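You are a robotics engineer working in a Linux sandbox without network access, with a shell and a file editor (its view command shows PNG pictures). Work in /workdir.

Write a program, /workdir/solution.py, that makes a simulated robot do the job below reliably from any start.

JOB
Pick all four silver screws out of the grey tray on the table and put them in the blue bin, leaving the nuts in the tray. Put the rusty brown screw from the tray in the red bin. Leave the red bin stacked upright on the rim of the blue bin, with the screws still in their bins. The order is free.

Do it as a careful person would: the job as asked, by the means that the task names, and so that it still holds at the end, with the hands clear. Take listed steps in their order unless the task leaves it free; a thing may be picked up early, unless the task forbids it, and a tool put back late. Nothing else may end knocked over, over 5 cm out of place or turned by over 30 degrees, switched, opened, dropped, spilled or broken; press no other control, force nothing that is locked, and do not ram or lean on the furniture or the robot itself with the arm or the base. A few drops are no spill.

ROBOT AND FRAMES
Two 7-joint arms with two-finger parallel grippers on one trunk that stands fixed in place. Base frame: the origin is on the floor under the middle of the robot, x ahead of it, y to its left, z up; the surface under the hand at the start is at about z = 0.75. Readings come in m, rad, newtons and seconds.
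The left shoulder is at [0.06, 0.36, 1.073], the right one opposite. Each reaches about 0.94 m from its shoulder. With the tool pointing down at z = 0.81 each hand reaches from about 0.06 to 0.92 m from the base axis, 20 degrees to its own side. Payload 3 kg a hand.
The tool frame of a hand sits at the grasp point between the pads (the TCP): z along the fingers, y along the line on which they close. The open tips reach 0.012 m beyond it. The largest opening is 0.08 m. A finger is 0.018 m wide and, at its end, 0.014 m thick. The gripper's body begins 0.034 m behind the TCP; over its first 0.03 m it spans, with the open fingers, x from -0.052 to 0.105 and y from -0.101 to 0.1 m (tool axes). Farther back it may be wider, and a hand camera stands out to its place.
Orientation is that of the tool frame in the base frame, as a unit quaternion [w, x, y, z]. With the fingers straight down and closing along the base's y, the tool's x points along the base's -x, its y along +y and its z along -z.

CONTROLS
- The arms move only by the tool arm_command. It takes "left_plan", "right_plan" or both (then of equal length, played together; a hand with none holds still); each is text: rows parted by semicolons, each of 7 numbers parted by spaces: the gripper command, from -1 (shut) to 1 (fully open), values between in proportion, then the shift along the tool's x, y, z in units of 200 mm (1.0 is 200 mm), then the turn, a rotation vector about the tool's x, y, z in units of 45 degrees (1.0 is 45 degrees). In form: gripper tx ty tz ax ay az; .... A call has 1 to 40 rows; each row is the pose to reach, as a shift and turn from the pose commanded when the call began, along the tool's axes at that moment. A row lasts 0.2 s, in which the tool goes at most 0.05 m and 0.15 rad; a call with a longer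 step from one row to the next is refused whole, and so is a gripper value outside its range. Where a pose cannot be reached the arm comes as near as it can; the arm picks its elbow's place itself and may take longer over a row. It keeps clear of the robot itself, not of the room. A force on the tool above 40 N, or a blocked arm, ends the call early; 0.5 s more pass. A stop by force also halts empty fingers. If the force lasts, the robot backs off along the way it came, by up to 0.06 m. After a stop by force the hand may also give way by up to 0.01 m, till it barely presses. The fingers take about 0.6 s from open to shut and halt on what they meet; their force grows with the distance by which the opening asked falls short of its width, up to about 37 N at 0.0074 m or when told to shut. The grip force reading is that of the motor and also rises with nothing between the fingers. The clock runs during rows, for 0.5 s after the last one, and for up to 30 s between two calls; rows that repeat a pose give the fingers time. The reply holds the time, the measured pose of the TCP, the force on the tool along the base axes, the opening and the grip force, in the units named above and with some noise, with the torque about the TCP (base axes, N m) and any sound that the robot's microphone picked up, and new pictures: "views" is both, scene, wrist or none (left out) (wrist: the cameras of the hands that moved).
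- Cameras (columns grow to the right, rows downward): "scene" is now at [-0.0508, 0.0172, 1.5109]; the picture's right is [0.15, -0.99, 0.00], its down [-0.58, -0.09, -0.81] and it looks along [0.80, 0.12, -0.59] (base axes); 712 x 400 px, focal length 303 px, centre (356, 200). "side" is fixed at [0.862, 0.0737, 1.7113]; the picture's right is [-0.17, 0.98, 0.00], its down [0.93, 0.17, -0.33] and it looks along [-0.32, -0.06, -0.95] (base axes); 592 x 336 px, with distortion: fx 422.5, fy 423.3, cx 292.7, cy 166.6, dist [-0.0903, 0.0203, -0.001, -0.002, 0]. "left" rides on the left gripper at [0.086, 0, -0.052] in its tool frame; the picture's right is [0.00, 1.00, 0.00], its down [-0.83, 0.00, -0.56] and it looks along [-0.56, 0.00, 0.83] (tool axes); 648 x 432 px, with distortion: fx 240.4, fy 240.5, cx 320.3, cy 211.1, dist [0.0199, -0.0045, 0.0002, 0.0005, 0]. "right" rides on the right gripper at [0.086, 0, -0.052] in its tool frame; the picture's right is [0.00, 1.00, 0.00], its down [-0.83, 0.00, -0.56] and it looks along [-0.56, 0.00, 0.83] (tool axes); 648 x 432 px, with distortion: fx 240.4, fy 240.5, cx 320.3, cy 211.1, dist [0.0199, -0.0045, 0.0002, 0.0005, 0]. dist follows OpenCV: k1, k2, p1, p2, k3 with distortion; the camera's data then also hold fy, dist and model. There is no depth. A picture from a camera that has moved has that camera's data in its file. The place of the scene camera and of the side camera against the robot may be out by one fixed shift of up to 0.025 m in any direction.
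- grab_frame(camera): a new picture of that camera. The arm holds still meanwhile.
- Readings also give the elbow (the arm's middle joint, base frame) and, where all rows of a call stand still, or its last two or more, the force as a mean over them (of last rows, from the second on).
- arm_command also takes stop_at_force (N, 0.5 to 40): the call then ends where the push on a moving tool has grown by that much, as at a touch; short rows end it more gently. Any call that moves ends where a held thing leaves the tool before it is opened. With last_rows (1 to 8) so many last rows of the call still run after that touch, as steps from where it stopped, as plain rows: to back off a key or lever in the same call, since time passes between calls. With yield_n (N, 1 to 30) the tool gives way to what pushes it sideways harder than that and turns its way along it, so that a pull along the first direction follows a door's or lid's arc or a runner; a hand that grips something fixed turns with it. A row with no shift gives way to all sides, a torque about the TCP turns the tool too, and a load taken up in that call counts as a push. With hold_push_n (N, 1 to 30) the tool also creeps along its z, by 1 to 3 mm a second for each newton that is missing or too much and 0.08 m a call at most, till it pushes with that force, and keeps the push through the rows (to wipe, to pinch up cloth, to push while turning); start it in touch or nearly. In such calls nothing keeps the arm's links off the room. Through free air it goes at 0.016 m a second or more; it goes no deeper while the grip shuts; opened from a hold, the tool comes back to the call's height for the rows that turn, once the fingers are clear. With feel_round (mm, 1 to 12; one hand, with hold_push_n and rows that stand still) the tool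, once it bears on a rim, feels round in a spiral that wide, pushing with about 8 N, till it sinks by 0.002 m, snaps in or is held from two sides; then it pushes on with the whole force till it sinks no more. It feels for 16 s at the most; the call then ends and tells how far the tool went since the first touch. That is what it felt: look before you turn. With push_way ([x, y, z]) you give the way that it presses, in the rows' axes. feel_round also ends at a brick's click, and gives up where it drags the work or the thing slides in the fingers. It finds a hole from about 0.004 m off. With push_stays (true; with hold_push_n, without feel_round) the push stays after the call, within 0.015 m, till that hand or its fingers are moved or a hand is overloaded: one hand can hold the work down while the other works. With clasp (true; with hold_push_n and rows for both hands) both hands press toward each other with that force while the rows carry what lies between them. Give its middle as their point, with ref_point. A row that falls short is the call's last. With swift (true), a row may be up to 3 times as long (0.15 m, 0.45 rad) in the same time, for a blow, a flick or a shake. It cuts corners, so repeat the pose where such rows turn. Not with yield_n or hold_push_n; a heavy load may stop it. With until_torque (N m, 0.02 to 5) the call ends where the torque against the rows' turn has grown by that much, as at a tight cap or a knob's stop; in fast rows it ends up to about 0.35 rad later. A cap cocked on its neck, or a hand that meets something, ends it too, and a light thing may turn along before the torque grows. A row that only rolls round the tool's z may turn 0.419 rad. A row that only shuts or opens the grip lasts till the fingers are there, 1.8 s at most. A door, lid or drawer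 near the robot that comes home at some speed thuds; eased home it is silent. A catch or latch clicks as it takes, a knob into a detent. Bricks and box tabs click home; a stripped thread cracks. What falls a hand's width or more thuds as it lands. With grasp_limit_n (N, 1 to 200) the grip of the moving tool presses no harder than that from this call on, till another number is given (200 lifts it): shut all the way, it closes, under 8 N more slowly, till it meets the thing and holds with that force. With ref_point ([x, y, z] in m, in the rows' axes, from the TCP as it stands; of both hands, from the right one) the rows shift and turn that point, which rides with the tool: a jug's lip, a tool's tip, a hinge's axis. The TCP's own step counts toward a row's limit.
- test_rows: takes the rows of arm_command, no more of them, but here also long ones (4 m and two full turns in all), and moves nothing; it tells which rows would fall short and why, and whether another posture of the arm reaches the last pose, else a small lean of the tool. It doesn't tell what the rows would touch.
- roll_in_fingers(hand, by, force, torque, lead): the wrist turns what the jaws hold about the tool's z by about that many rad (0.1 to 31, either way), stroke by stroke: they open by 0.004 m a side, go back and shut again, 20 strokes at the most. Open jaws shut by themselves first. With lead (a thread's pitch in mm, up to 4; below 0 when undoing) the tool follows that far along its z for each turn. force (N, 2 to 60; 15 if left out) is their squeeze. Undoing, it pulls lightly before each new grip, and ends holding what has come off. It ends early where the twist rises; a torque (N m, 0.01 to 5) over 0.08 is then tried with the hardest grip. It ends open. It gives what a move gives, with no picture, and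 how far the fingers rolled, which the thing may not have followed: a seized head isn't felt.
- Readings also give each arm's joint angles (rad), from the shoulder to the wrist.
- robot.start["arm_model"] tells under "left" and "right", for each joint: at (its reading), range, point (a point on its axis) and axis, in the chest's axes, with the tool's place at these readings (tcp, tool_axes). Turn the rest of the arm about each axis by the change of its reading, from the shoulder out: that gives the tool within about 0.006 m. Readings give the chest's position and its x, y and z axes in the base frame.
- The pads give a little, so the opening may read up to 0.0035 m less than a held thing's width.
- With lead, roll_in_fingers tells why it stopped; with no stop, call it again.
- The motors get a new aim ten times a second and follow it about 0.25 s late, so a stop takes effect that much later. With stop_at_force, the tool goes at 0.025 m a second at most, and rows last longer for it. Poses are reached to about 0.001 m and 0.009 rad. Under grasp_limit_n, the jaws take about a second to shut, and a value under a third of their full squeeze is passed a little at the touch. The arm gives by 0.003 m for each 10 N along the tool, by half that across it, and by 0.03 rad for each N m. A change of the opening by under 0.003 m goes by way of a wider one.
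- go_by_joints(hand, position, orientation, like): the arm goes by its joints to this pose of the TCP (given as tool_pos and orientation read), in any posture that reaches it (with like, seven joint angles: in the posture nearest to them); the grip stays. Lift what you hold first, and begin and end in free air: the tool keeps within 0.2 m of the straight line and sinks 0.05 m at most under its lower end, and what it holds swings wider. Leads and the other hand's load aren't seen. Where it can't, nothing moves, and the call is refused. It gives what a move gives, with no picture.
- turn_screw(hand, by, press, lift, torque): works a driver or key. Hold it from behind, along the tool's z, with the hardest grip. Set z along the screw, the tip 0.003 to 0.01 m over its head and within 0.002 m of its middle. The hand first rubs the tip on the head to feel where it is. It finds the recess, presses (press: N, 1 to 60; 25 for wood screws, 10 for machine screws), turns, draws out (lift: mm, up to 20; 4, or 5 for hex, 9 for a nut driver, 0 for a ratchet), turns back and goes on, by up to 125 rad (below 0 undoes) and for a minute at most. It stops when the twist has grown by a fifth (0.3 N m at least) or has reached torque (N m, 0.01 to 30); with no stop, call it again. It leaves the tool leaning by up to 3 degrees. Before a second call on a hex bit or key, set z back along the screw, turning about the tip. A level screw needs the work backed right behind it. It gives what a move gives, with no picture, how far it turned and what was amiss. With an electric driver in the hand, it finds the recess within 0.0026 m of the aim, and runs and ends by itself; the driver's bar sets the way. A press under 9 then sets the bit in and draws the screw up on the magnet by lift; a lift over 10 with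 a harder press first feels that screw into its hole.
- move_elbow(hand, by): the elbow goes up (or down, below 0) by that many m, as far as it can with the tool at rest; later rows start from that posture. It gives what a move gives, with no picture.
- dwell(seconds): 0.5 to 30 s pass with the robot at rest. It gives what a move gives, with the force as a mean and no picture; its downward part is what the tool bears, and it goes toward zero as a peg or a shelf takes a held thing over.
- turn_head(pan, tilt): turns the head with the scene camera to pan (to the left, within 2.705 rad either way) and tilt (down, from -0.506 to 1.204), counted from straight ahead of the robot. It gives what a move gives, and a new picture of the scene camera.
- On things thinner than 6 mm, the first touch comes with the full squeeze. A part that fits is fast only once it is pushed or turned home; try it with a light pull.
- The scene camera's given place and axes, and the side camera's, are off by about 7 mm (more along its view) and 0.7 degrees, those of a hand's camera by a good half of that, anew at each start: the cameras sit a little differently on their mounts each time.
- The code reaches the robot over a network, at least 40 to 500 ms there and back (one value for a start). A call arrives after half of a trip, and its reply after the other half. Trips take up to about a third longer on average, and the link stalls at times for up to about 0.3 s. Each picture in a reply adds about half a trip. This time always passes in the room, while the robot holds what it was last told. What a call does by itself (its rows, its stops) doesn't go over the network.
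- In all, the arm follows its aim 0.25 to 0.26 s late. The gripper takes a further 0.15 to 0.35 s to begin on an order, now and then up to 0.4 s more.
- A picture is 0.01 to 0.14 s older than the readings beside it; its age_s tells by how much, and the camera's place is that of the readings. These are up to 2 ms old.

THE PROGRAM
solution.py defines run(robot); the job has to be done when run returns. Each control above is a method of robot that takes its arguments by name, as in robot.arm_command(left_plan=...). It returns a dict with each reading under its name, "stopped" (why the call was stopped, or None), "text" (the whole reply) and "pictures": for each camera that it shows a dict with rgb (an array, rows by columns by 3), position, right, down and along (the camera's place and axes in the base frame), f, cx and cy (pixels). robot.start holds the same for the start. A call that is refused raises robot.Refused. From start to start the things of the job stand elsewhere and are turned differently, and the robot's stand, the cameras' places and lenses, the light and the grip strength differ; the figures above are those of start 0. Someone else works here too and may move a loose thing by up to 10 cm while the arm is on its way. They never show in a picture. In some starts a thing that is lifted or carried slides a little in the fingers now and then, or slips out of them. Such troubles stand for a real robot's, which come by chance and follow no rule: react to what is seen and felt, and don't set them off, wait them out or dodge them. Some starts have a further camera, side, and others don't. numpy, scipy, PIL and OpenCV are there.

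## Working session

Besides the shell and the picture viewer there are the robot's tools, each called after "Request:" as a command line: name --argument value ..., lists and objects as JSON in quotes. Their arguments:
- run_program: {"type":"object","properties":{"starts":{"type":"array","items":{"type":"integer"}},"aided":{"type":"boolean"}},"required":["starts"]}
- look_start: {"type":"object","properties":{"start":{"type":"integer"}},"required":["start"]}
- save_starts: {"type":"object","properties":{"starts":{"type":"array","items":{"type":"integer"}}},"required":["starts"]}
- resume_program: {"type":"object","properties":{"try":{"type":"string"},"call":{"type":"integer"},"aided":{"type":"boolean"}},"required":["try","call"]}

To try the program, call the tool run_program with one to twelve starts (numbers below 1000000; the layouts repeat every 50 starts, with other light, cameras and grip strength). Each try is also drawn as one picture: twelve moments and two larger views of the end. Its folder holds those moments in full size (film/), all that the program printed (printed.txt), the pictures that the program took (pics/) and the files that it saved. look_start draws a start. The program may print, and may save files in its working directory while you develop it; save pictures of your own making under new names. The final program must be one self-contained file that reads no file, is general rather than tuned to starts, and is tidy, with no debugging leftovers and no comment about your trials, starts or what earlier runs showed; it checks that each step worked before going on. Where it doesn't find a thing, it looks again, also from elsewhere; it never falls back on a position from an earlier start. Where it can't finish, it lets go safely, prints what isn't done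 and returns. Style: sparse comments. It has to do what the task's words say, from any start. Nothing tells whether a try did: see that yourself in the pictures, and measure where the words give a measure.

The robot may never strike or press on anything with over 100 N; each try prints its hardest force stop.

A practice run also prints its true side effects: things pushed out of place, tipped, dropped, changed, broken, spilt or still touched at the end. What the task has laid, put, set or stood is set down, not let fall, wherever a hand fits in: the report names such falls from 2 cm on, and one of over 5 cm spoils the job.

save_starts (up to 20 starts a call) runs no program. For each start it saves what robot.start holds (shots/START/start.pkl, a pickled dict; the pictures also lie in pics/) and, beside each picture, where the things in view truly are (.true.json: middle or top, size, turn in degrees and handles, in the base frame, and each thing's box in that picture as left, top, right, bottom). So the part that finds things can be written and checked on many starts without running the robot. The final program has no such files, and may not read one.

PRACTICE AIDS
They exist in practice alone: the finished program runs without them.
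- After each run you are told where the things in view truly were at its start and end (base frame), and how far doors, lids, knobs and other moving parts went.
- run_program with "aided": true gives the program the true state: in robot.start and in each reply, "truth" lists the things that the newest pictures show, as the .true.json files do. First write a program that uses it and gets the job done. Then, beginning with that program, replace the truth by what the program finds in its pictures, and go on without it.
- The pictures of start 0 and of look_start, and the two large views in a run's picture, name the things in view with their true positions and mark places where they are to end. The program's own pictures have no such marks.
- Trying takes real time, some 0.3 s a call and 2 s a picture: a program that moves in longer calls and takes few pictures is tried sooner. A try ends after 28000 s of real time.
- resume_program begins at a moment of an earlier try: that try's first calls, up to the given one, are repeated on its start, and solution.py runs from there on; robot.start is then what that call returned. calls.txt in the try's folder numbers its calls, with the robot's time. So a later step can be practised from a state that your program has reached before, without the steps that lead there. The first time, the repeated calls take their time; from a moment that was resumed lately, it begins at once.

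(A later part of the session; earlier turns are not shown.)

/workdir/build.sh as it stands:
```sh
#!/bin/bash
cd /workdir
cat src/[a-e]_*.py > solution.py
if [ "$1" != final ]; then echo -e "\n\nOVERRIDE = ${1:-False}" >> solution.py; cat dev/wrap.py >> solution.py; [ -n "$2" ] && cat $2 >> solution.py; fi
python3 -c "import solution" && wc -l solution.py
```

```bash
cd /workdir && cat src/e_*.py
```

```text
# ---------------------------------------------------------------- choosing poses

SLANT = 24 * DEG
HIGHEST_FALL = 0.047
# The cost of passing a screw to the other arm by way of the table.
RELAY = 4
# Stacked, the red bin has more play toward the blue one's open front than toward its back wall.
FORWARD = 2.5 * MM
# A blue bin farther than FAR from the shoulder is slid and turned a little, so that it still stands in its place.
FAR, SLIDE, SWIVEL = 0.84, 36 * MM, 22 * DEG


def leaning(R):
    return np.arccos(np.clip(-R[..., 2, 2], -1, 1))


def vantages(arm, target, distance, unlike, slant):
    """Poses from which the hand's camera sees the target, past its load and from another side than `unlike` did."""
    yaw, pitch, angle, far = grid(YAWS, np.arange(-30, 16, 15) * DEG, np.array([12, 22, 32]) * DEG,
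                                  distance * np.array([1, 1.2, 1.45, 1.75, 2.1])).T
    R = attitudes(yaw, pitch)
    aside = np.clip(12 * arm.load[:, 1].mean(), -0.55, 0.55) if len(arm.load) else 0.0
    level = np.arcsin(arm.rest.R[2, 0]) if arm.rest else 0.0
    ray = (R @ about(Y, -angle) @ about(X, aside))[..., 2]
    poses = Pose(target - ray * far[:, None] - R @ CAMERA, R)
    cost = 5 * np.log(far / distance) + ((angle - pitch - slant) / (15 * DEG)) ** 2
    cost += 1.5 * np.abs(pitch) + 10 * abs(aside) * np.abs(pitch - level)
    for view in unlike:
        earlier = (target - view.pose.p) / norm(target - view.pose.p)
        cost += 5 * np.maximum(1 - norm(ray - earlier) / 0.7, 0)
    cost[arm.ground.clearance(poses, arm.cloud(), wide=True) < 0.015] = np.inf
    return poses, cost + arm.effort(poses)


class Hold:
    """A way to take a screw: the jaws' turns against it, their opening, the place along it, the widest it can be.

    Only a hold on the shank is firm; squeezed hard at its head, a screw may spring out."""

    def __init__(self, turns, opening, along, widest, cost):
        self.turns, self.cost, self.firm = np.array(turns) * DEG, cost, widest <= 8
        self.opening, self.along, self.widest = opening * MM, along * MM, widest * MM

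    def poses(self, arm, screw):
        pitches = np.outer([1, -1], [6, 12, 17, 22, 28] + [36, 44] * (not on_foam(screw.spot))) * DEG
        R = attitudes(*grid(screw.yaw + self.turns, np.append(0, pitches), span(15 * DEG, 1.5 * DEG)).T)
        spot, axis = screw.pose.apply(X * self.along), screw.pose.R[:, 0]
        low_side = R[..., 0] * np.clip(-R[:, 2:, 0] * 25, -6, 6) * MM
        poses = Pose(spot - R[..., 2] * TIP - low_side * (not self.firm), R)
        tips = np.vstack(fingers(self.opening))
        air = 9 * MM if screw.form == "standing" else 0
        poses.p[:, 2] += screw.spot[2] + air - poses.apply(tips)[..., 2].min(axis=1)
        pinched = spot + np.outer(low_side @ axis, axis) * self.firm
        bite = TIP - ((pinched - poses.p) * R[..., 2]).sum(axis=1)
        cost = self.cost + 4 * np.exp(-bite / (1.5 * MM)) + (leaning(R) / (20 * DEG)) ** 2 + arm.effort(poses)
        cost[bite < (1.2 if self.firm else -0.5) * MM] = np.inf
        able = np.isfinite(cost)
        swept = np.vstack([tips] + fingers(max(self.opening - 0.016, 0)) + [HAND + UP * 1.5 * MM])
        cost[able] += np.where(arm.ground.clearance(poses[able], swept) > -0.3 * MM, 0, np.inf)
        return poses, cost


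HOLDS = {"standing": [Hold(range(0, 360, 15), 22, -8, 8, 0)],
         "lying": [Hold([0, 180], 16, -6, 7.5, 0), Hold([0, 180], 16, -9, 7.5, 1), Hold([0, 180], 19, 9, 13, 4),
                   Hold([20, -20, 160, 200], 22, 0, 13, 6), Hold(range(0, 360, 15), 35, 0, 27, 8)]}


def fall(poses, load, bin):
    """How far a screw would fall to the bin's floor."""
    return poses.apply(load)[..., 2].mean(axis=-1) - bin.pose.p[2] - BIN_FLOOR - Part.REST["lying"][1]


def landing(poses, load, bin):
    return bin.pose.local(poses.apply(load).mean(axis=-2))[..., :2]


def releases(arm, bin, load, opening):
    """Poses that bring the load as near the bin's floor as the hand can go, beside the screws already there."""
    R = bin.pose.R @ attitudes(*grid(YAWS, span(30 * DEG, 10 * DEG), span(24 * DEG, 8 * DEG)).T)
    spots = bin.pose.apply(grid([-30, -5, 20, 28, 36], [-8, 0, 8], [0]) * MM + UP * 0.03)
    R, spots = np.repeat(R, len(spots), axis=0), np.tile(spots, (len(R), 1))
    poses = Pose(spots - R[..., 2] * TIP, R)
    poses = poses[np.isfinite(arm.strain(poses))]
    poses.p[:, 2] -= arm.ground.clearance(poses, np.vstack([HAND, load] + fingers(opening))) - 2.5 * MM
    height = fall(poses, load, bin)
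    cost = np.maximum(height - 0.011, 0) / 0.003 + (leaning(poses.R) / (20 * DEG)) ** 2 + arm.effort(poses)
    cost += sum(4 * np.exp(-(norm(landing(poses, load, bin) - spot) / (8 * MM)) ** 2) for spot in bin.taken)
    return poses, np.where(height < HIGHEST_FALL - 2 * MM, cost, np.inf)


def bin_grips():
    """Tool poses, in a bin's frame, that pinch a side wall at its middle rib."""
    side, yaw, pitch = grid([1, -1], [0, np.pi], span(28 * DEG, 4 * DEG)).T
    return Pose(np.column_stack([side * 0 - 12, side * 43.2, 51 + 8 * np.abs(pitch)]) * MM, attitudes(yaw, pitch))


def rim_grips():
    """Tool poses, in a bin's frame, that pinch its rim at a side or the back, also leaning away from the bin."""
    walls = np.array([(u, s * 44.5, s * 90) for u in (-60, -12, 36) for s in (1, -1)]
                     + [(-80, v, 180) for v in (-16, 0, 16)])
    wall, yaw, pitch, roll = grid(range(len(walls)), [-90, 90], span(42, 6), [0, 7, 14, 21]).T
    u, v, outward = walls[wall.astype(int)].T
    R = about(UP, outward * DEG) @ about(Y, roll * DEG) @ attitudes(yaw * DEG, pitch * DEG)
    return Pose(np.column_stack([u, v, 68 + np.abs(pitch) / 8]) * MM, R)


def unrolled(grips):
    """The grips turned so that the jaws close level."""
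    jaws = grips.R[..., 1]
    axis = np.cross(UP, jaws)
    return Pose(grips.p, turn(axis / norm(axis)[..., None] * np.arcsin(jaws[..., 2:])) @ grips.R)


def grip_cost(arm, poses):
    cost = arm.strain(poses)
    able = np.isfinite(cost)
    cost[able] += np.where(arm.ground.clearance(poses[able], np.vstack([HAND] + fingers(BIN_OPENING))) > MM, 0, np.inf)
    return cost


def seat(blue, side, outward=0.0, height=BIN_LEDGE, roll=0.0):
    """The red bin over the blue one, rolled about its feet on the gripped side."""
    feet = np.multiply.outer(side, Y * BIN_FOOT)
    R = about(X, -side * roll)
    shift = np.multiply.outer(side, Y * outward) + [FORWARD, 0, height]
    return blue.pose @ Pose(feet - (R @ feet[..., None])[..., 0] + shift, R)


def seatings(arm, blue):
    """For each grip on the red bin, the cost of seating it, and the tool's first and last pose in doing so."""
    grips = bin_grips()
    sides = np.sign(grips.p[:, 1])
    tilted, level = seat(blue, sides, -3 * MM, BIN_LEDGE, 5 * DEG) @ grips, seat(blue, sides, 5 * MM) @ grips
    return grip_cost(arm, tilted) + grip_cost(arm, level) + (leaning(grips.R) / (12 * DEG)) ** 2, tilted, level


# ---------------------------------------------------------------- the job

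class Job:
    def __init__(self, robot):
        self.robot, self.ground = robot, Ground()
        self.arms = [Arm(robot, side, self.ground) for side in ("left", "right")]
        self.tray, self.red, self.blue = Tray(), Bin("red"), Bin("blue")
        self.bins = {"silver": self.blue, "rusty": self.red}
        self.missing = {"silver": 4, "rusty": 1}
        self.stacked, self.turns, self.slides_left, self.carried = False, 0, 3, None
        self.last_view, self.fruitless, self.searches, self.looks_left = None, [], 0, 0
        self.parts, self.strays, self.misses = [], [], []

    # ------------------------------------------------------------ looking

    def boxes(self):
        return [box for box in (self.tray, self.red, self.blue) if box.pose]

    def update(self, without=None):
        self.ground.build(self.boxes(), [part for part in self.parts if part is not without])

    def nearest_arm(self, point):
        return min(self.arms, key=lambda arm: norm(point - arm.shoulder))

    def other(self, arm):
        return self.arms[arm is self.arms[0]]

    def look(self, arm, target, distance, unlike=(), slant=SLANT):
        self.looks_left -= 1
        self.other(arm).park()
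        arm.hover(*vantages(arm, target, distance, [*unlike, *self.fruitless], slant))
        self.last_view = arm.view()
        self.ground.carve(self.last_view, self.boxes())
        self.update()
        return self.last_view

    def look_twice(self, arm, target, distance, slant=SLANT):
        first = self.look(arm, target, distance, (), slant)
        return [first, self.look(arm, target, distance, [first], slant)]

    def hints(self, box):
        """Where the box may be: where it was, where the head sees it, where a hand sees it."""
        if box.pose:
            yield box.pose
            self.ground.lose(box)
            self.update()
        for arm in self.arms:
            arm.park()
        for pan in (0.15, 0.7, -0.5):
            yield from box.guesses(View(self.robot.turn_head(pan=pan, tilt=0.85)["pictures"]["scene"]))[:1]
        for spot in grid([0.4, 0.7], [0.4, 0.1, -0.3], [TABLE]):
            yield from box.guesses(self.look(self.nearest_arm(spot), spot, 0.38))[:2]

    def measure(self, box, pose, arm, looks, slant):
        """Fit the box to one view after another, till there are enough or it does not fit."""
        views = []
        for _ in range(looks):
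            views.append(self.look(arm, pose.apply(UP * box.patch_level), box.distance, views, slant))
            fit = box.find(views, pose)
            pose = fit.pose
            if fit.share < 0.6:
                break
        return fit, views

    def locate(self, box, arm=None, looks=2, slant=SLANT):
        """Measure the box's pose with a hand's camera; returns the views."""
        for pose in self.hints(box):
            for _ in range(2):
                looker = arm or self.nearest_arm(pose.p)
                fit, views = self.measure(box, pose, looker, looks, slant)
                if fit.share >= 0.6 and (looks > 1 or norm(fit.pose.p - pose.p) < 0.015):
                    if looks > 1:
                        looker.learn_tilt(fit.tilt)
                    box.pose = fit.pose
                    self.update()
                    return [view.tilted(fit.tilt) for view in views]
                pose, share, _ = box.find(views[-1:], fit.pose)
                if share < 0.4:
                    break
        raise Trouble(f"the {box.name} was not found")

    def confirm(self, arm, bin, goal):
        """A last look from just above a bin; returns the goal, moved along with the bin."""
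        fit = bin.refine([arm.view()], bin.pose, bin.FLAT, (5, 3))
        if fit.share < 0.4 or norm(fit.pose.p - bin.pose.p) > 6 * MM:
            raise Trouble(f"the {bin.name} has moved")
        return fit.pose @ bin.pose.inverse() @ goal

    def scan(self, views, middle, radius, forms=FORMS):
        if on_foam(middle):
            masks = [self.tray.shape(view, self.tray.pose, 3 * MM) for view in views]
        else:
            boxes = [piece for box in self.boxes() for piece in box.placed()]
            masks = [morph(view.wood, cv2.MORPH_CLOSE, 12) & ~morph(view.draw(boxes), cv2.MORPH_DILATE, 3)
                     for view in views]
        return find_parts(views, [mask & ~view.covered for mask, view in zip(masks, views)], middle, radius, forms)

    def survey(self, colour):
        """Find the parts in the tray and round the spots where a screw was lost, farther out each time in vain."""
        views = self.locate(self.tray, looks=3)
        self.parts = self.scan(views, np.append(self.tray.pose.p[:2], TABLE + FOAM), 0.22)
        aside = about(UP, 2.4 * self.searches) @ X * 0.1 * np.sqrt(self.searches)
        for spot in filter(on_bench, [stray + aside for stray in self.strays]):
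            found = self.scan(self.look_twice(self.nearest_arm(spot), spot, 0.2), spot, 0.15)
            self.parts = distinct(self.parts + found, 5 * MM)
        self.update()
        self.searches = 0 if self.screws(colour) else self.searches + 1
        if self.searches:
            raise Trouble(f"no {colour} screw is in sight")

    def missed(self, screw):
        """The holds that have failed at this screw's place."""
        return [hold for spot, hold in self.misses if norm(spot - screw.spot) < 8 * MM]

    def screws(self, colour):
        screws = [part for part in self.parts if part.form != "nut" and part.colour == colour]
        screws.sort(key=lambda screw: 0.06 * len(self.missed(screw)) - screw.score)
        return screws

    # ------------------------------------------------------------ screws

    def onward(self, bin):
        """For each arm, the cost of setting a screw down in the bin."""
        return {arm: releases(arm, bin, UP[None] * 8 * MM, SCREW_OPENING)[1].min(initial=99) for arm in self.arms}

    def plan_pick(self, screw):
        """The arm and the hold, if there is one; an arm that also reaches well into the bin is preferred."""
        self.update(without=screw)
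        options, onward = [], self.onward(self.bins[screw.colour])
        for arm in self.arms:
            cost, hold = min(((hold.poses(arm, screw)[1].min() + 1.5 * self.missed(screw).count(hold), hold)
                              for hold in HOLDS[screw.form]), key=lambda option: option[0])
            if np.isfinite(cost):
                options.append((cost + min(onward[arm], onward[self.other(arm)] + 2 * RELAY), arm, hold))
        self.update()
        return min(options, key=lambda option: option[0])[1:] if options else (self.nearest_arm(screw.spot), None)

    def give_up(self, screw, reason):
        self.parts = []
        self.misses.append((screw.spot, None))
        raise Trouble(reason)

    def examine(self, screw):
        """The screw as two close views show it."""
        arm = self.plan_pick(screw)[0]
        seen = self.scan(self.look_twice(arm, screw.spot, 0.15), screw.spot, 0.06)
        self.parts = [part for part in self.parts if norm(part.spot - screw.spot) > 0.045]
        self.parts = distinct(self.parts + [part for part in seen if norm(part.spot - screw.spot) < 0.05], 5 * MM)
        for part in self.screws(screw.colour):
            if norm(part.spot - screw.spot) < 0.03 and part.score > SURE:
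                return part
        self.give_up(screw, "no screw lies where one was seen")

    def pick(self, screw):
        screw = self.examine(screw)
        arm, hold = self.plan_pick(screw)
        if not hold:
            self.give_up(screw, "no hand can take hold of the screw")
        self.misses.append((screw.spot, hold))
        self.other(arm).park()
        self.update(without=screw)
        poses, cost = hold.poses(arm, screw)
        self.update()
        arm.grip = hold.opening
        goal = poses[arm.hover(poses, cost, 0.06)]
        close = self.scan([arm.view()], screw.spot, 0.03, [(screw.form, screw.yaw)])
        shift = min((part.spot - screw.spot for part in close), key=norm, default=X)
< truncated lines 306-312 >
        touched = arm.feel(goal if screw.form == "standing" else goal.shifted(-UP * 3 * MM))
        if not touched or arm.tool.p[2] < goal.p[2] + 3 * MM:
            if touched and not on_foam(screw.spot):
                arm.rise(0.7 * MM)
            arm.shut(hold.firm)
        if arm.grip or not EMPTY < arm.opening < hold.widest:
            arm.release(hold.opening, 0.04)
            raise Trouble("the fingers did not close on a screw")
        self.parts.remove(screw)
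        self.update()
        arm.load = (arm.tool.inverse() @ screw.pose.shifted(shift)).apply(np.vstack(Part.SCREW)[::2])
        arm.rest, self.carried = arm.tool.shifted(-screw.spot - shift), screw
        if not hold.firm:
            self.move_aside(arm, screw, hold)
        if arm.holds():
            if not on_foam(screw.spot):
                self.strays = sorted(self.strays, key=lambda spot: norm(spot - screw.spot))[1:]
            arm.rise(0.03)
        return arm

    def better_place(self, arm, screw):
        """The held screw at a free spot nearby where it can be taken firmly, and the low way there; or None."""
        options, onward, firm = [], self.onward(self.bins[screw.colour]), HOLDS[screw.form][0]
        patch, cloud = grid(*[span(12 * MM, 12 * MM)] * 2, [0]), arm.cloud()
        for shift in grid(*[span(0.09, 0.015)] * 2, [0]):
            moved = Part(screw.form, screw.yaw, screw.spot + shift, screw.score, screw.colour)
            level = np.abs(self.ground.at(moved.spot + patch, wide=True) - screw.spot[2]).max() < 3 * MM
            way = arm.aim.shifted(np.outer(np.linspace(0, 1, 20), shift))
            way.R = np.tile(way.R, (20, 1, 1))
            gaps = self.ground.clearance(way, cloud)
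            if level and gaps[-1] > -3 * MM and gaps.min() > -0.025:
                lift = 5 * MM - min(gaps.min(), 0)
                cost = min(firm.poses(taker, moved)[1].min() + min(onward[taker], 2 * RELAY) for taker in self.arms)
                cost += arm.strain(way[-1]) + 100 * lift + 5 * norm(shift)
                options.append((cost, moved, way[-1], lift))
        cost, *best = min(options, key=lambda option: option[0], default=[np.inf])
        return best if np.isfinite(cost) else None

    def move_aside(self, arm, screw, hold):
        best = self.better_place(arm, screw)
        if best:
            moved, goal, lift = best
            arm.rise(lift)
            arm.follow(line(arm.aim, goal.shifted(UP * lift), 0.01))
            arm.feel(goal)
            self.parts.append(moved)
            self.update()
            arm.release(hold.opening, 0.04)

    def lower_into(self, arm, bin):
        poses, cost = releases(arm, bin, arm.load, arm.freeing())
        goal = self.confirm(arm, bin, poses[arm.hover(poses, cost, 0.085)])
        arm.follow(line(arm.aim, goal.shifted(UP * 0.06)))
        arm.feel(goal, 3)
        if fall(arm.tool, arm.load, bin) > HIGHEST_FALL:
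            arm.blocked.append(goal)
            raise Trouble(f"the hand met something over the {bin.name}")
        bin.taken.append(landing(arm.tool, arm.load, bin))
        arm.release(arm.freeing(), 0.07)

    def deposit(self, arm, bin):
        """Put the screw in the bin, and see from above that it has arrived."""
        before, = self.locate(bin, arm, looks=1, slant=5 * DEG)
        vantage = arm.aim
        self.attempt(self.lower_into, arm, bin)
        if not arm.holds():
            spot = arm.tool.p
            arm.unload()
            self.attempt(arm.hover, vantage[None], [0])
            if bin.change(before, arm.view()) < 25 * MM ** 2:
                self.lose_screw(spot)
                raise Trouble(f"the screw has not arrived in the {bin.name}")
            self.missing[self.carried.colour] -= 1

    def lose_screw(self, point):
        self.strays.append(np.append(point[:2], TABLE))
        self.parts = []

    def set_down(self, arm):
        """Put the load on the bare table where both arms reach it; the red bin turned like the blue one."""
        bulky = self.carried is self.red
        middle = np.array([0.42, 0.15 * arm.sign * bulky, TABLE])
        self.look(arm, middle, 0.3)
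        room = cv2.distanceTransform((self.ground.tight < TABLE + MM).astype(np.uint8), cv2.DIST_L2, 3) * Ground.CELL
        x, y, yaw = grid(np.arange(0.28, 0.7, 0.03), span(0.48, 0.03), YAWS).T
        places = Pose(np.column_stack([x, y, np.full(len(x), TABLE)]), about(UP, yaw))
        poses = places @ arm.rest
        free = sample(room, ((places.p[:, :2] - Ground.CORNER) / Ground.CELL)[:, ::-1])
        free = np.min([free] + [norm(places.p - spot) for spot in self.strays], axis=0)
        cost = arm.effort(poses) + 40 * np.maximum(0.14 - free, 0) + 8 * norm(places.p - middle)
        if bulky and self.blue.pose:
            cost += norm(places.R[..., 0] - self.blue.pose.R[:, 0])
        able = np.isfinite(cost) & (free > 0.04)
        able[able] = self.ground.clearance(poses[able], arm.cloud(BIN_OPENING), wide=True) > -3 * MM
        best = arm.hover(poses, np.where(able, cost, np.inf), 0.04)
        if not arm.feel(poses[best].shifted(-UP * (0.008 if bulky else 0.012))) \
                or arm.tool.p[2] > poses.p[best, 2] + 0.025:
            arm.blocked.append(poses[best])
            raise Trouble("the table was not felt under the load")
        if bulky:
            self.red.pose = places[best]
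        else:
            self.strays.append(places.p[best])
            self.parts.append(Part(self.carried.form, self.carried.yaw + yaw[best], places.p[best], 1.0,
                                   self.carried.colour))
        self.update()
        arm.release(BIN_OPENING if bulky else arm.freeing(), 0.06)

    def bring(self, colour):
        bin = self.bins[colour]
        if not bin.pose:
            self.locate(bin)
        if not self.screws(colour):
            self.survey(colour)
        self.keep_in_reach()
        # Lying screws go first: a screw left standing in the bin is in the way of the next.
        arm = self.pick(min(self.screws(colour)[:self.missing[colour]],
                            key=lambda screw: (on_foam(screw.spot), len(self.missed(screw)), screw.form != "lying")))
        onward = self.onward(bin)
        if onward[arm] < onward[self.other(arm)] + RELAY or not on_foam(self.carried.spot):
            for _ in range(3):
                if arm.holds():
                    self.attempt(self.deposit, arm, bin)

    # ------------------------------------------------------------ bins

    def pinch(self, arm, bin, grips, cost, later):
        """Shut the fingers on the bin's wall; returns the tool's pose in the bin's frame."""
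        self.other(arm).park()
        arm.grip = BIN_OPENING
        grip = grips[arm.hover(bin.pose @ grips, cost, 0.075, later)]
        goal = self.confirm(arm, bin, bin.pose @ grip)
        arm.follow(line(arm.aim, goal.shifted(UP * 0.045)))
        if not arm.feel(goal, 3):
            arm.shut()
        if not 4 * MM < arm.opening < 15 * MM:
            arm.blocked.append(goal)
            arm.release(BIN_OPENING, 0.05)
            raise Trouble(f"the fingers did not close on the {bin.name}'s wall")
        # The jaws centre the wall; any other error of the hand stays in the grip.
        return grip.nudged(goal.step_to(arm.tool) * [1, 0, 1, 0, 1, 0])

    def plan_slide(self, arm):
        """The free place for the blue bin where the arm works best, and the costs of the grips that get it there."""
        # In the bin's shadow the table does not look like wood.
        self.ground.clear(self.blue, 0.03)
        self.update()
        home, grips, options = self.blue.pose, rim_grips(), []
        take = grip_cost(arm, home @ grips) + (leaning(grips.R) / (20 * DEG)) ** 2 + 10 * np.abs(grips.R[:, 2, 1])
        way = (arm.shoulder - home.p) * [1, 1, 0]
        aside, angle = grid(span(40 * DEG, 20 * DEG), span(SWIVEL, SWIVEL / 2)).T
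        places = Pose(home.p + about(UP, aside) @ way * SLIDE / norm(way), about(UP, angle) @ home.R)
        self.blue.pose = None
        self.update()
        for place in places[self.ground.clearance(places, self.blue.cloud()) > -2 * MM]:
            self.blue.pose = place
            self.update()
            work = min(seatings(arm, self.blue)[0].min(), 99) + min(self.onward(self.blue)[arm], 99)
            options.append((place, take + grip_cost(arm, place @ unrolled(grips)) + work))
        self.blue.pose = home
        self.update()
        if not options:
            raise Trouble("there is no room to slide the blue bin nearer")
        return min(options, key=lambda option: option[1].min())

    def slide_blue(self, arm):
        self.locate(self.blue, arm)
        place, cost = self.plan_slide(arm)
        grips = rim_grips()
        goal = place @ unrolled(self.pinch(arm, self.blue, grips, cost, [(place @ unrolled(grips), 0.06)]))
        self.slides_left = 0
        try:
            arm.rise(3 * MM)
            if not arm.follow(line(arm.aim, goal.shifted(UP * 3 * MM), 5 * MM), stop_at_force=6):
                arm.feel(goal)
        finally:
            arm.release(BIN_OPENING, 0.06)
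        self.blue.pose = place
        self.update()
        self.locate(self.blue, arm)

    def keep_in_reach(self):
        while self.slides_left and self.blue.pose:
            arm = self.nearest_arm(self.blue.pose.p)
            if norm((self.blue.pose.p - arm.shoulder)[:2]) < FAR:
                return
            self.slides_left -= 1
            self.attempt(self.slide_blue, arm)

    def plan_grip(self):
        """An arm, the costs of its grips and the poses that follow; none follow if the bin must first be turned."""
        direct, turning, grips = [], [], bin_grips()
        for arm in self.arms:
            take, (cost, tilted, level) = grip_cost(arm, self.red.pose @ grips), seatings(arm, self.blue)
            turning.append((arm, take + (leaning(grips.R) / (12 * DEG)) ** 2 + 14 + 20 * self.turns, []))
            if np.isfinite(cost).any():
                direct.append((arm, take + cost, [(tilted, 0.03), (level, 0.01)]))
        if not direct:
            raise Trouble("neither arm reaches over the blue bin")
        return min(direct + turning, key=lambda option: option[1].min())

    def take_red(self, arm, cost, later):
        arm.rest, self.carried = self.pinch(arm, self.red, bin_grips(), cost, later), self.red
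        arm.load = arm.rest.local(self.red.cloud())
        self.red.pose = None
        self.update()
        arm.rise(0.03)

    def place_red(self, arm):
        """Stand the near feet on the blue bin's ledge, hold them against its wall and lower the far ones."""
        self.locate(self.blue, arm, looks=1)
        grip = arm.rest
        side = np.sign(grip.p[1])

        def tool(*args):
            return seat(self.blue, side, *args) @ grip

        def feet():
            return arm.tool.apply(grip.local(Y * side * BIN_FOOT))[2] - TABLE

        arm.hover(tool(-3 * MM, BIN_LEDGE, 5 * DEG)[None], [0], 0.025)
        touched, ledge = arm.feel(tool(-3 * MM, BIN_LEDGE - 5 * MM, 5 * DEG), 2), feet()
        if touched and abs(ledge - BIN_LEDGE) < 3 * MM:
            arm.follow([tool(-3 * MM, ledge + 2 * MM, 5 * DEG)])
            arm.feel(tool(2.5 * MM, ledge + 2 * MM, 5 * DEG), 6)
            arm.feel(tool(4 * MM, ledge + 2 * MM, 0), 4)
            if arm.feel(tool(4.5 * MM, ledge - 3 * MM, 0), 2) and feet() < ledge + 1.8 * MM:
                self.blue.pose = self.blue.pose.nudged([0, side * 3 * MM, 0, 0, 0, 0])
                self.red.pose = seat(self.blue, side)
                self.update()
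                arm.release(BIN_OPENING, 0.06)
                return
        arm.rise(0.025)
        raise Trouble("the red bin's feet did not sink into the blue bin's rim")

    def check_stack(self):
        middle = self.red.pose.apply(UP * 0.02)
        views = self.look_twice(self.nearest_arm(middle), middle, 0.22, 48 * DEG)
        pose, share, _ = self.red.refine(views, self.red.pose, Bin.FREE, (16, 10, 5, 3, 3))
        if share < 0.4:
            self.ground.lose(self.red)
            raise Trouble("the red bin is not on the blue one")
        for view in views:
            view.covered |= morph(view.draw(self.red.placed(pose)), cv2.MORPH_DILATE, 4)
        self.red.pose = pose
        self.blue.pose, share, _ = self.blue.refine(views, self.blue.pose, Bin.FLAT)
        self.update()
        error = np.abs(seat(self.blue, 1).step_to(pose))
        if share < 0.5 or (error > [6 * MM, 4 * MM, 3 * MM, 1.8 * DEG, 1.7 * DEG, 2.5 * DEG]).any():
            raise Trouble("the red bin sits askew on the blue one")
        self.stacked = True

    def stack(self):
        if not self.red.pose or self.red.pose.p[2] < TABLE + 0.02:
            self.locate(self.blue)
            self.keep_in_reach()
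            self.locate(self.red)
        arm, cost, later = self.plan_grip()
        self.take_red(arm, cost, later)
        if not later:
            self.turns += 1
        elif any(arm.holds() and self.attempt(self.place_red, arm) for _ in range(2)):
            self.check_stack()

    # ------------------------------------------------------------ all of it

    def attempt(self, step, *args):
        try:
            step(*args)
            return True
        except (Trouble, self.robot.Refused) as trouble:
            print(trouble)
            return False

    def empty_hands(self):
        for arm in self.arms:
            if arm.holds():
                self.set_down(arm)
            elif arm.rest:
                arm.unload()
                if self.carried is not self.red:
                    self.lose_screw(arm.tool.p)

    def persist(self, step, done, tries):
        """Repeat the step till done; after a failure, look from other sides."""
        self.fruitless, self.searches, self.looks_left = [], 0, 7 * tries
        for _ in range(tries):
            if self.attempt(self.empty_hands) and not done() and self.looks_left > 0:
                worked = self.attempt(step)
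                self.fruitless = [] if worked or not self.last_view else self.fruitless[-1:] + [self.last_view]

    def do(self):
        for arm in self.arms:
            self.attempt(arm.calibrate)
        for bin in self.bins.values():
            self.attempt(self.locate, bin)
        for colour, tries in (("silver", 16), ("rusty", 8)):
            self.persist(lambda: self.bring(colour), lambda: not self.missing[colour], tries)
        self.persist(self.stack, lambda: self.stacked, 8)
        self.attempt(self.empty_hands)
        for arm in self.arms:
            self.attempt(arm.park)
        for colour, count in self.missing.items():
            if count:
                print(f"Not done: {count} {colour} screw(s) not put in the {self.bins[colour].name}.")
        if not self.stacked:
            print("Not done: the red bin is not stacked on the blue bin.")


def run(robot):
    Job(robot).do()
```

```bash
cd /workdir && ./build.sh False
```

```text
1700 solution.py
```

Request:
run_program --starts '[42]' --aided true

```text
start 42: the program ran to its end; ended at 1130 s after 520 calls; force stops 0; side effects: blue bin was pushed out of place; picture: runs/049_start42/film.png
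truly, at the start (base frame, m): button head screw middle [0.7, -0.17, 0.826], turned -90.0 degrees; blue parts bin middle [0.887, 0.056, 0.787], turned 151.0 degrees; button head screw middle [0.688, -0.29, 0.819], turned -90.0 degrees; button head screw middle [0.76, -0.29, 0.826], turned -90.0 degrees; button head screw middle [0.808, -0.29, 0.819], turned -90.0 degrees; rusty screw middle [0.688, -0.23, 0.819], turned -90.0 degrees; red parts bin middle [0.438, 0.08, 0.787], turned 162.0 degrees; blue bin's stacking rim top [0.886, 0.055, 0.819], turned 151.0 degrees; scale power key middle [0.472, -0.549, 0.784], slid to -0.0 (shut 0.0, open 0.002)
truly, at the end (base frame, m): blue parts bin middle [0.865, 0.122, 0.787], turned 163.0 degrees; button head screw middle [0.899, 0.152, 0.757], turned 74.0 degrees; rusty screw middle [0.856, 0.145, 0.827], turned 72.0 degrees; red parts bin middle [0.865, 0.123, 0.857], turned 163.0 degrees; blue bin's stacking rim top [0.865, 0.121, 0.819], turned 163.0 degrees; gauge lifting knob middle [0.5, -0.815, 0.919], slid to -0.0 (shut 0.0, open 0.025); scale power key middle [0.472, -0.549, 0.784], slid to -0.0 (shut 0.0, open 0.002); scale tare key middle [0.472, -0.585, 0.784], slid to -0.0 (shut 0.0, open 0.002); gauge power key middle [0.485, -0.815, 0.886], slid to -0.0 (shut 0.0, open 0.002); scale part dial middle [0.481, -0.692, 0.793], turned to -45.0 degrees (shut -45.0, open 45.0); counting scale middle [0.57, -0.62, 0.782], turned -90.0 degrees; pick-up magnet middle [0.58, 0.56, 0.783], turned -90.0 degrees; thickness gauge middle [0.525, -0.815, 0.842], turned -90.0 degrees; tapped test plate middle [0.56, 0.74, 0.76], turned -90.0 degrees
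truly, parts that move: scale power key slides from 0 (shut) to 2 (open) mm: -0 at the start, -0 to -0 on the way, -0 at the end; gauge lifting knob slides from 0 (shut) to 25 (open) mm: -0 at the start, -0 to -0 on the way, -0 at the end; scale tare key slides from 0 (shut) to 2 (open) mm: -0 at the start, -0 to -0 on the way, -0 at the end; scale part dial turns from -45 (shut) to 45 (open) degrees: -45 at the start, -45 to -45 on the way, -45 at the end; top right small parts cabinet drawer slides from 0 (shut) to 125 (open) mm: 0 at the start, 0 to 0 on the way, 0 at the end; middle right small parts cabinet drawer slides from 0 (shut) to 125 (open) mm: 0 at the start, 0 to 0 on the way, 0 at the end; bottom right small parts cabinet drawer slides from 0 (shut) to 125 (open) mm: 0 at the start, 0 to 0 on the way, 0 at the end; middle third small parts cabinet drawer slides from 0 (shut) to 125 (open) mm: 0 at the start, 0 to 0 on the way, 0 at the end
the blue bin has moved|the screw has moved|the screw has moved|the screw has moved|check [-1.2  0.4 -0.6 -0.3 -0.1  0.1] 0
cpu 70 views 90
```

```bash
cd /workdir && ls runs/049_start42 && head -c 7000 runs/049_start42/trace.txt; cat runs/049_start42/printed.txt
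```

```text
calls.txt
film
film.png
log.pkl
pics
printed.txt
solution.py
trace.txt
    calibrate left () -> [ 1.5483 -2.1158  1.8453  2.1239 -0.8121 -1.887 ]
    calibrate right () -> [-1.0259 -0.6361  5.4624  0.6142  4.8063  2.9521]
    find blue bin ((v3), [0.9216 0.0395 0.75  ] yaw 60.0 p/r -0.0/0.0) -> ([0.8875 0.0548 0.75  ] yaw 61.5 p/r -0.0/0.0, 0.9452, [0. 0. 0.])
    find blue bin ((v3, v4), [0.8875 0.0548 0.75  ] yaw 61.5 p/r -0.0/0.0) -> ([0.8868 0.0557 0.75  ] yaw 61.2 p/r -0.0/0.0, 0.9706, [ 0.0024  0.0018 -0.0001])
    learn_tilt left ([ 0.0024  0.0018 -0.0001]) -> [ 4.5387  0.9994 -2.0048]
    find red bin ((v6), [0.4552 0.0651 0.75  ] yaw 70.0 p/r -0.0/0.0) -> ([0.4386 0.08   0.75  ] yaw 71.8 p/r -0.0/0.0, 1.0000, [0. 0. 0.])
    find red bin ((v6, v7), [0.4386 0.08   0.75  ] yaw 71.8 p/r -0.0/0.0) -> ([0.4391 0.0798 0.75  ] yaw 71.9 p/r -0.0/0.0, 0.9908, [-0.0009  0.0014  0.0008])
    learn_tilt left ([-0.0009  0.0014  0.0008]) -> [ 4.0741  1.6893 -1.6263]
[60s] survey (silver)
    find tray ((v9), [ 0.783  -0.2606  0.75  ] yaw 0.0 p/r -0.0/0.0) -> ([ 0.7489 -0.2309  0.75  ] yaw -0.2 p/r -0.0/0.0, 0.9861, [0. 0. 0.])
    find tray ((v9, v10), [ 0.7489 -0.2309  0.75  ] yaw -0.2 p/r -0.0/0.0) -> ([ 0.7497 -0.2302  0.75  ] yaw -0.3 p/r -0.0/0.0, 0.9308, [-0.0018  0.0015  0.0013])
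    find tray ((v9, v10, v11), [ 0.7497 -0.2302  0.75  ] yaw -0.3 p/r -0.0/0.0) -> ([ 0.7495 -0.2301  0.75  ] yaw -0.1 p/r -0.0/0.0, 0.9357, [-0.0024  0.004  -0.0005])
    learn_tilt right ([-0.0024  0.004  -0.0005]) -> [-1.7671  8.842   2.4752]
    scan (v9, v10, v11) nuts 9 | lying/rusty/0@[ 0.687 -0.23 ]:0.85 err 0.7 | standing/silver/0@[ 0.759 -0.29 ]:0.84 err 0.5 | standing/silver/0@[ 0.699 -0.17 ]:0.81 err 0.5 | lying/silver/0@[ 0.687 -0.29 ]:0.71 err 0.7 | lying/silver/0@[ 0.807 -0.29 ]:0.70 err 0.7
[96s] slide_blue (left)
    find blue bin ((v12), [0.8868 0.0557 0.75  ] yaw 61.2 p/r -0.0/0.0) -> ([0.8865 0.0553 0.75  ] yaw 61.0 p/r -0.0/0.0, 0.8562, [0. 0. 0.])
    find blue bin ((v12, v13), [0.8865 0.0553 0.75  ] yaw 61.0 p/r -0.0/0.0) -> ([0.8867 0.0554 0.75  ] yaw 61.1 p/r -0.0/0.0, 0.9075, [-0.0011  0.0004  0.0002])
    learn_tilt left ([-0.0011  0.0004  0.0002]) -> [ 3.6968  1.808  -1.5599]
    plan_slide  (left) -> [0.8529 0.0679 0.75  ] yaw 83.1 p/r -0.0/0.0 cost 12.5
      #61 TRUTH blue parts bin [0.887, 0.056, 0.787] 151.0 -> [0.903, 0.108, 0.787] 141.0 tilt 0
    refine blue bin (v14) step [0. 0. 0. 0. 0. 0.] share 0.00
the blue bin has moved
[139s] slide_blue (left)
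    find blue bin ((v15), [0.8867 0.0554 0.75  ] yaw 61.1 p/r -0.0/0.0) -> ([0.9028 0.1091 0.75  ] yaw 51.5 p/r -0.0/0.0, 0.9689, [0. 0. 0.])
    find blue bin ((v15, v16), [0.9028 0.1091 0.75  ] yaw 51.5 p/r -0.0/0.0) -> ([0.9033 0.1087 0.75  ] yaw 51.2 p/r -0.0/0.0, 0.9827, [-0.0018 -0.0042  0.0029])
    learn_tilt left ([-0.0018 -0.0042  0.0029]) -> [ 3.235   0.756  -0.8314]
    plan_slide  (left) -> [0.8688 0.119  0.75  ] yaw 73.2 p/r -0.0/0.0 cost 8.7
    refine blue bin (v17) step [-0.7976 -0.2771  0.      0.      0.      7.9368] share 0.87
    feel left ([0.8408 0.0551 0.8202] yaw 141.6 p/r 18.0/0.0, 3) -> False at [0.8403 0.0548 0.821 ] yaw 141.6 p/r 17.9/0.1 F [0.5, 0.4, -1.0]
    set_grip left (0, 7) -> 0.0076
    set_grip left (0) -> 0.0076
    pinch  (left, blue bin, poses, ..., ((poses, 0.0600))) -> [-0.08    0.0163  0.071 ] yaw 90.0 p/r 17.9/0.0
    feel left ([0.83   0.0471 0.821 ] yaw 163.2 p/r 17.9/0.0) -> False at [0.8302 0.0474 0.8217] yaw 163.3 p/r 17.6/0.1 F [-0.7, -0.4, 0.0]
    set_grip left (0.0320) -> 0.0317
      #87 TRUTH blue parts bin [0.903, 0.108, 0.787] 141.0 -> [0.869, 0.12, 0.787] 163.0 tilt 0
    find blue bin ((v18), [0.8688 0.119  0.75  ] yaw 73.2 p/r -0.0/0.0) -> ([0.8689 0.1205 0.75  ] yaw 73.2 p/r -0.0/0.0, 0.9459, [0. 0. 0.])
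    find blue bin ((v18, v19), [0.8689 0.1205 0.75  ] yaw 73.2 p/r -0.0/0.0) -> ([0.869  0.1207 0.75  ] yaw 73.3 p/r -0.0/0.0, 0.9690, [-0.0003  0.0013  0.0002])
    learn_tilt left ([-0.0003  0.0013  0.0002]) -> [ 3.1655  1.0134 -0.7924]
[203s] pick (lying/silver/0@[ 0.687 -0.29 ]:0.71)
    plan_pick  (lying/silver/0@[ 0.687 -0.29 ]:0.71) -> (right, hold(open 0.019, along 0.009000000000000001))
    scan (v20, v21) nuts 0 | lying/rusty/0@[ 0.688 -0.23 ]:0.91 err 0.7 | lying/silver/0@[ 0.687 -0.29 ]:0.80 err 0.7
    plan_pick  (lying/silver/0@[ 0.687 -0.29 ]:0.80) -> (right, hold(open 0.019, along 0.009000000000000001))
    scan (v22) nuts 0 | lying/silver/0@[ 0.689 -0.29 ]:0.82 err 1.5
    feel right ([ 0.6964 -0.2888  0.8254] yaw 180.0 p/r -0.0/-6.0) -> True at [ 0.6963 -0.2893  0.8291] yaw -179.9 p/r -0.1/-6.1 F [0.4, -0.1, -0.8]
    set_grip right (0, 7) -> 0.0104
[246s] move_aside (right, lying/silver/0@[ 0.687 -0.29 ]:0.80, hold(open 0.019, along 0.009000000000000001))
    feel right ([ 0.6213 -0.2143  0.8291] yaw -179.9 p/r -0.1/-6.1) -> False at [ 0.6209 -0.2134  0.8296] yaw -179.9 p/r -0.1/-6.1 F [-0.3, -0.2, -0.3]
    set_grip right (0.0190) -> 0.0191
[256s] pick (lying/silver/0@[ 0.612 -0.215]:0.80)
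    plan_pick  (lying/silver/0@[ 0.612 -0.215]:0.80) -> (left, hold(open 0.016, along -0.006))
    scan (v23, v24) nuts 0 | lying/silver/0@[ 0.612 -0.215]:0.80 err 0.7
    plan_pick  (lying/silver/0@[ 0.612 -0.215]:0.80) -> (left, hold(open 0.016, along -0.006))
    scan (v25) nuts 0 | 
the screw has moved
[288s] survey (silver)
    find tray ((v26), [ 0.7495 -0.2301  0.75  ] yaw -0.1 p/r -0.0/0.0) -> ([ 0.7489 -0.2304  0.75  ] yaw 0.0 p/r -0.0/0.0, 0.9167, [0. 0. 0.])
    find tray ((v26, v27), [ 0.7489 -0.2304  0.75  ] yaw 0.0 p/r -0.0/0.0) -> ([ 0.7492 -0.2301  0.75  ] yaw -0.1 p/r -0.0/0.0, 0.8799, [-0.0021  0.0005 -0.0001])
    find tray ((v26, v27, v28), [ 0.7492 -0.2301  0.75  ] yaw -0.1 p/r -0.0/0.0) -> ([ 0.7495 -0.2302  0.75  ] yaw -0.1 p/r -0.0/0.0, 0.8728, [-0.0012  0.0002 -0.0007])
    learn_tilt right ([-0.0012  0.0002 -0.0007]) -> [-2.3712  8.9525  2.1327]
    scan (v26, v27, v28) nuts 9 | lying/rusty/0@[ 0.688 -0.229]:0.86 err 1.0 | standing/silver/0@[ 0.759 -0.29 ]:0.85 err 0.9 | standing/silver/0@[ 0.699 -0.17 ]:0.81 err 0.9 | lying/silver/0@[ 0.807 -0.29 ]:0.68 err 1.1 | lying/silver/0@[ 0.611 -0.215]:0.68 err 1.6
[324s] pick (lying/silver/0@[ 0.807 -0.29 ]:0.68)
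    plan_pick  (lying/silver/0@[ 0.807 -0.29 ]:0.68) -> (right, hold(open 0.019, along 0.009000000000000001))
    scan (v29, v30) nuts 0 | standing/silver/0@[ 0.759 -0.29 ]:0.85 err 0.9 | lying/silver/0@[ 0.807 -0.29 ]:0.75 err 1.1
    plan_pick  (lying/silver/0@[ 0.807 -0.29 ]:0.75) -> (right, hold(open 0.019, along 0.009000000000000001))
    scan (v31) nuts 0 | lying/silver/0@[ 0.809 -0.291]:0.82 err 1.6
    feel right ([ 0.8164 -0.29    0.8254] yaw 180.0 p/r -0.0/-6.0) -> True at [ 0.8151 -0.2902  0.8289] yaw 179.9 p/r 0.0/-6.0 F [-0.7, -0.8, 0.2]
    set_grip right (0, 7) -> 0.0099
[360s] move_aside (right, lying/silver/0@[ 0.807 -0.29 ]:0.75, hold(open 0.019, along 0.009000000000000001))
    feel right ([ 0.8001 -0.2602  0.8289] yaw 179.9 p/r 0.0/-6.0) -> False at [ 0.8    -0.2602  0.8289] yaw 179.9 p/r 0.0/-6.0 F [0.8, -0.3, -0.the blue bin has moved|the screw has moved|the screw has moved|the screw has moved|check [-1.2  0.4 -0.6 -0.3 -0.1  0.1] 0
cpu 70 views 90
```

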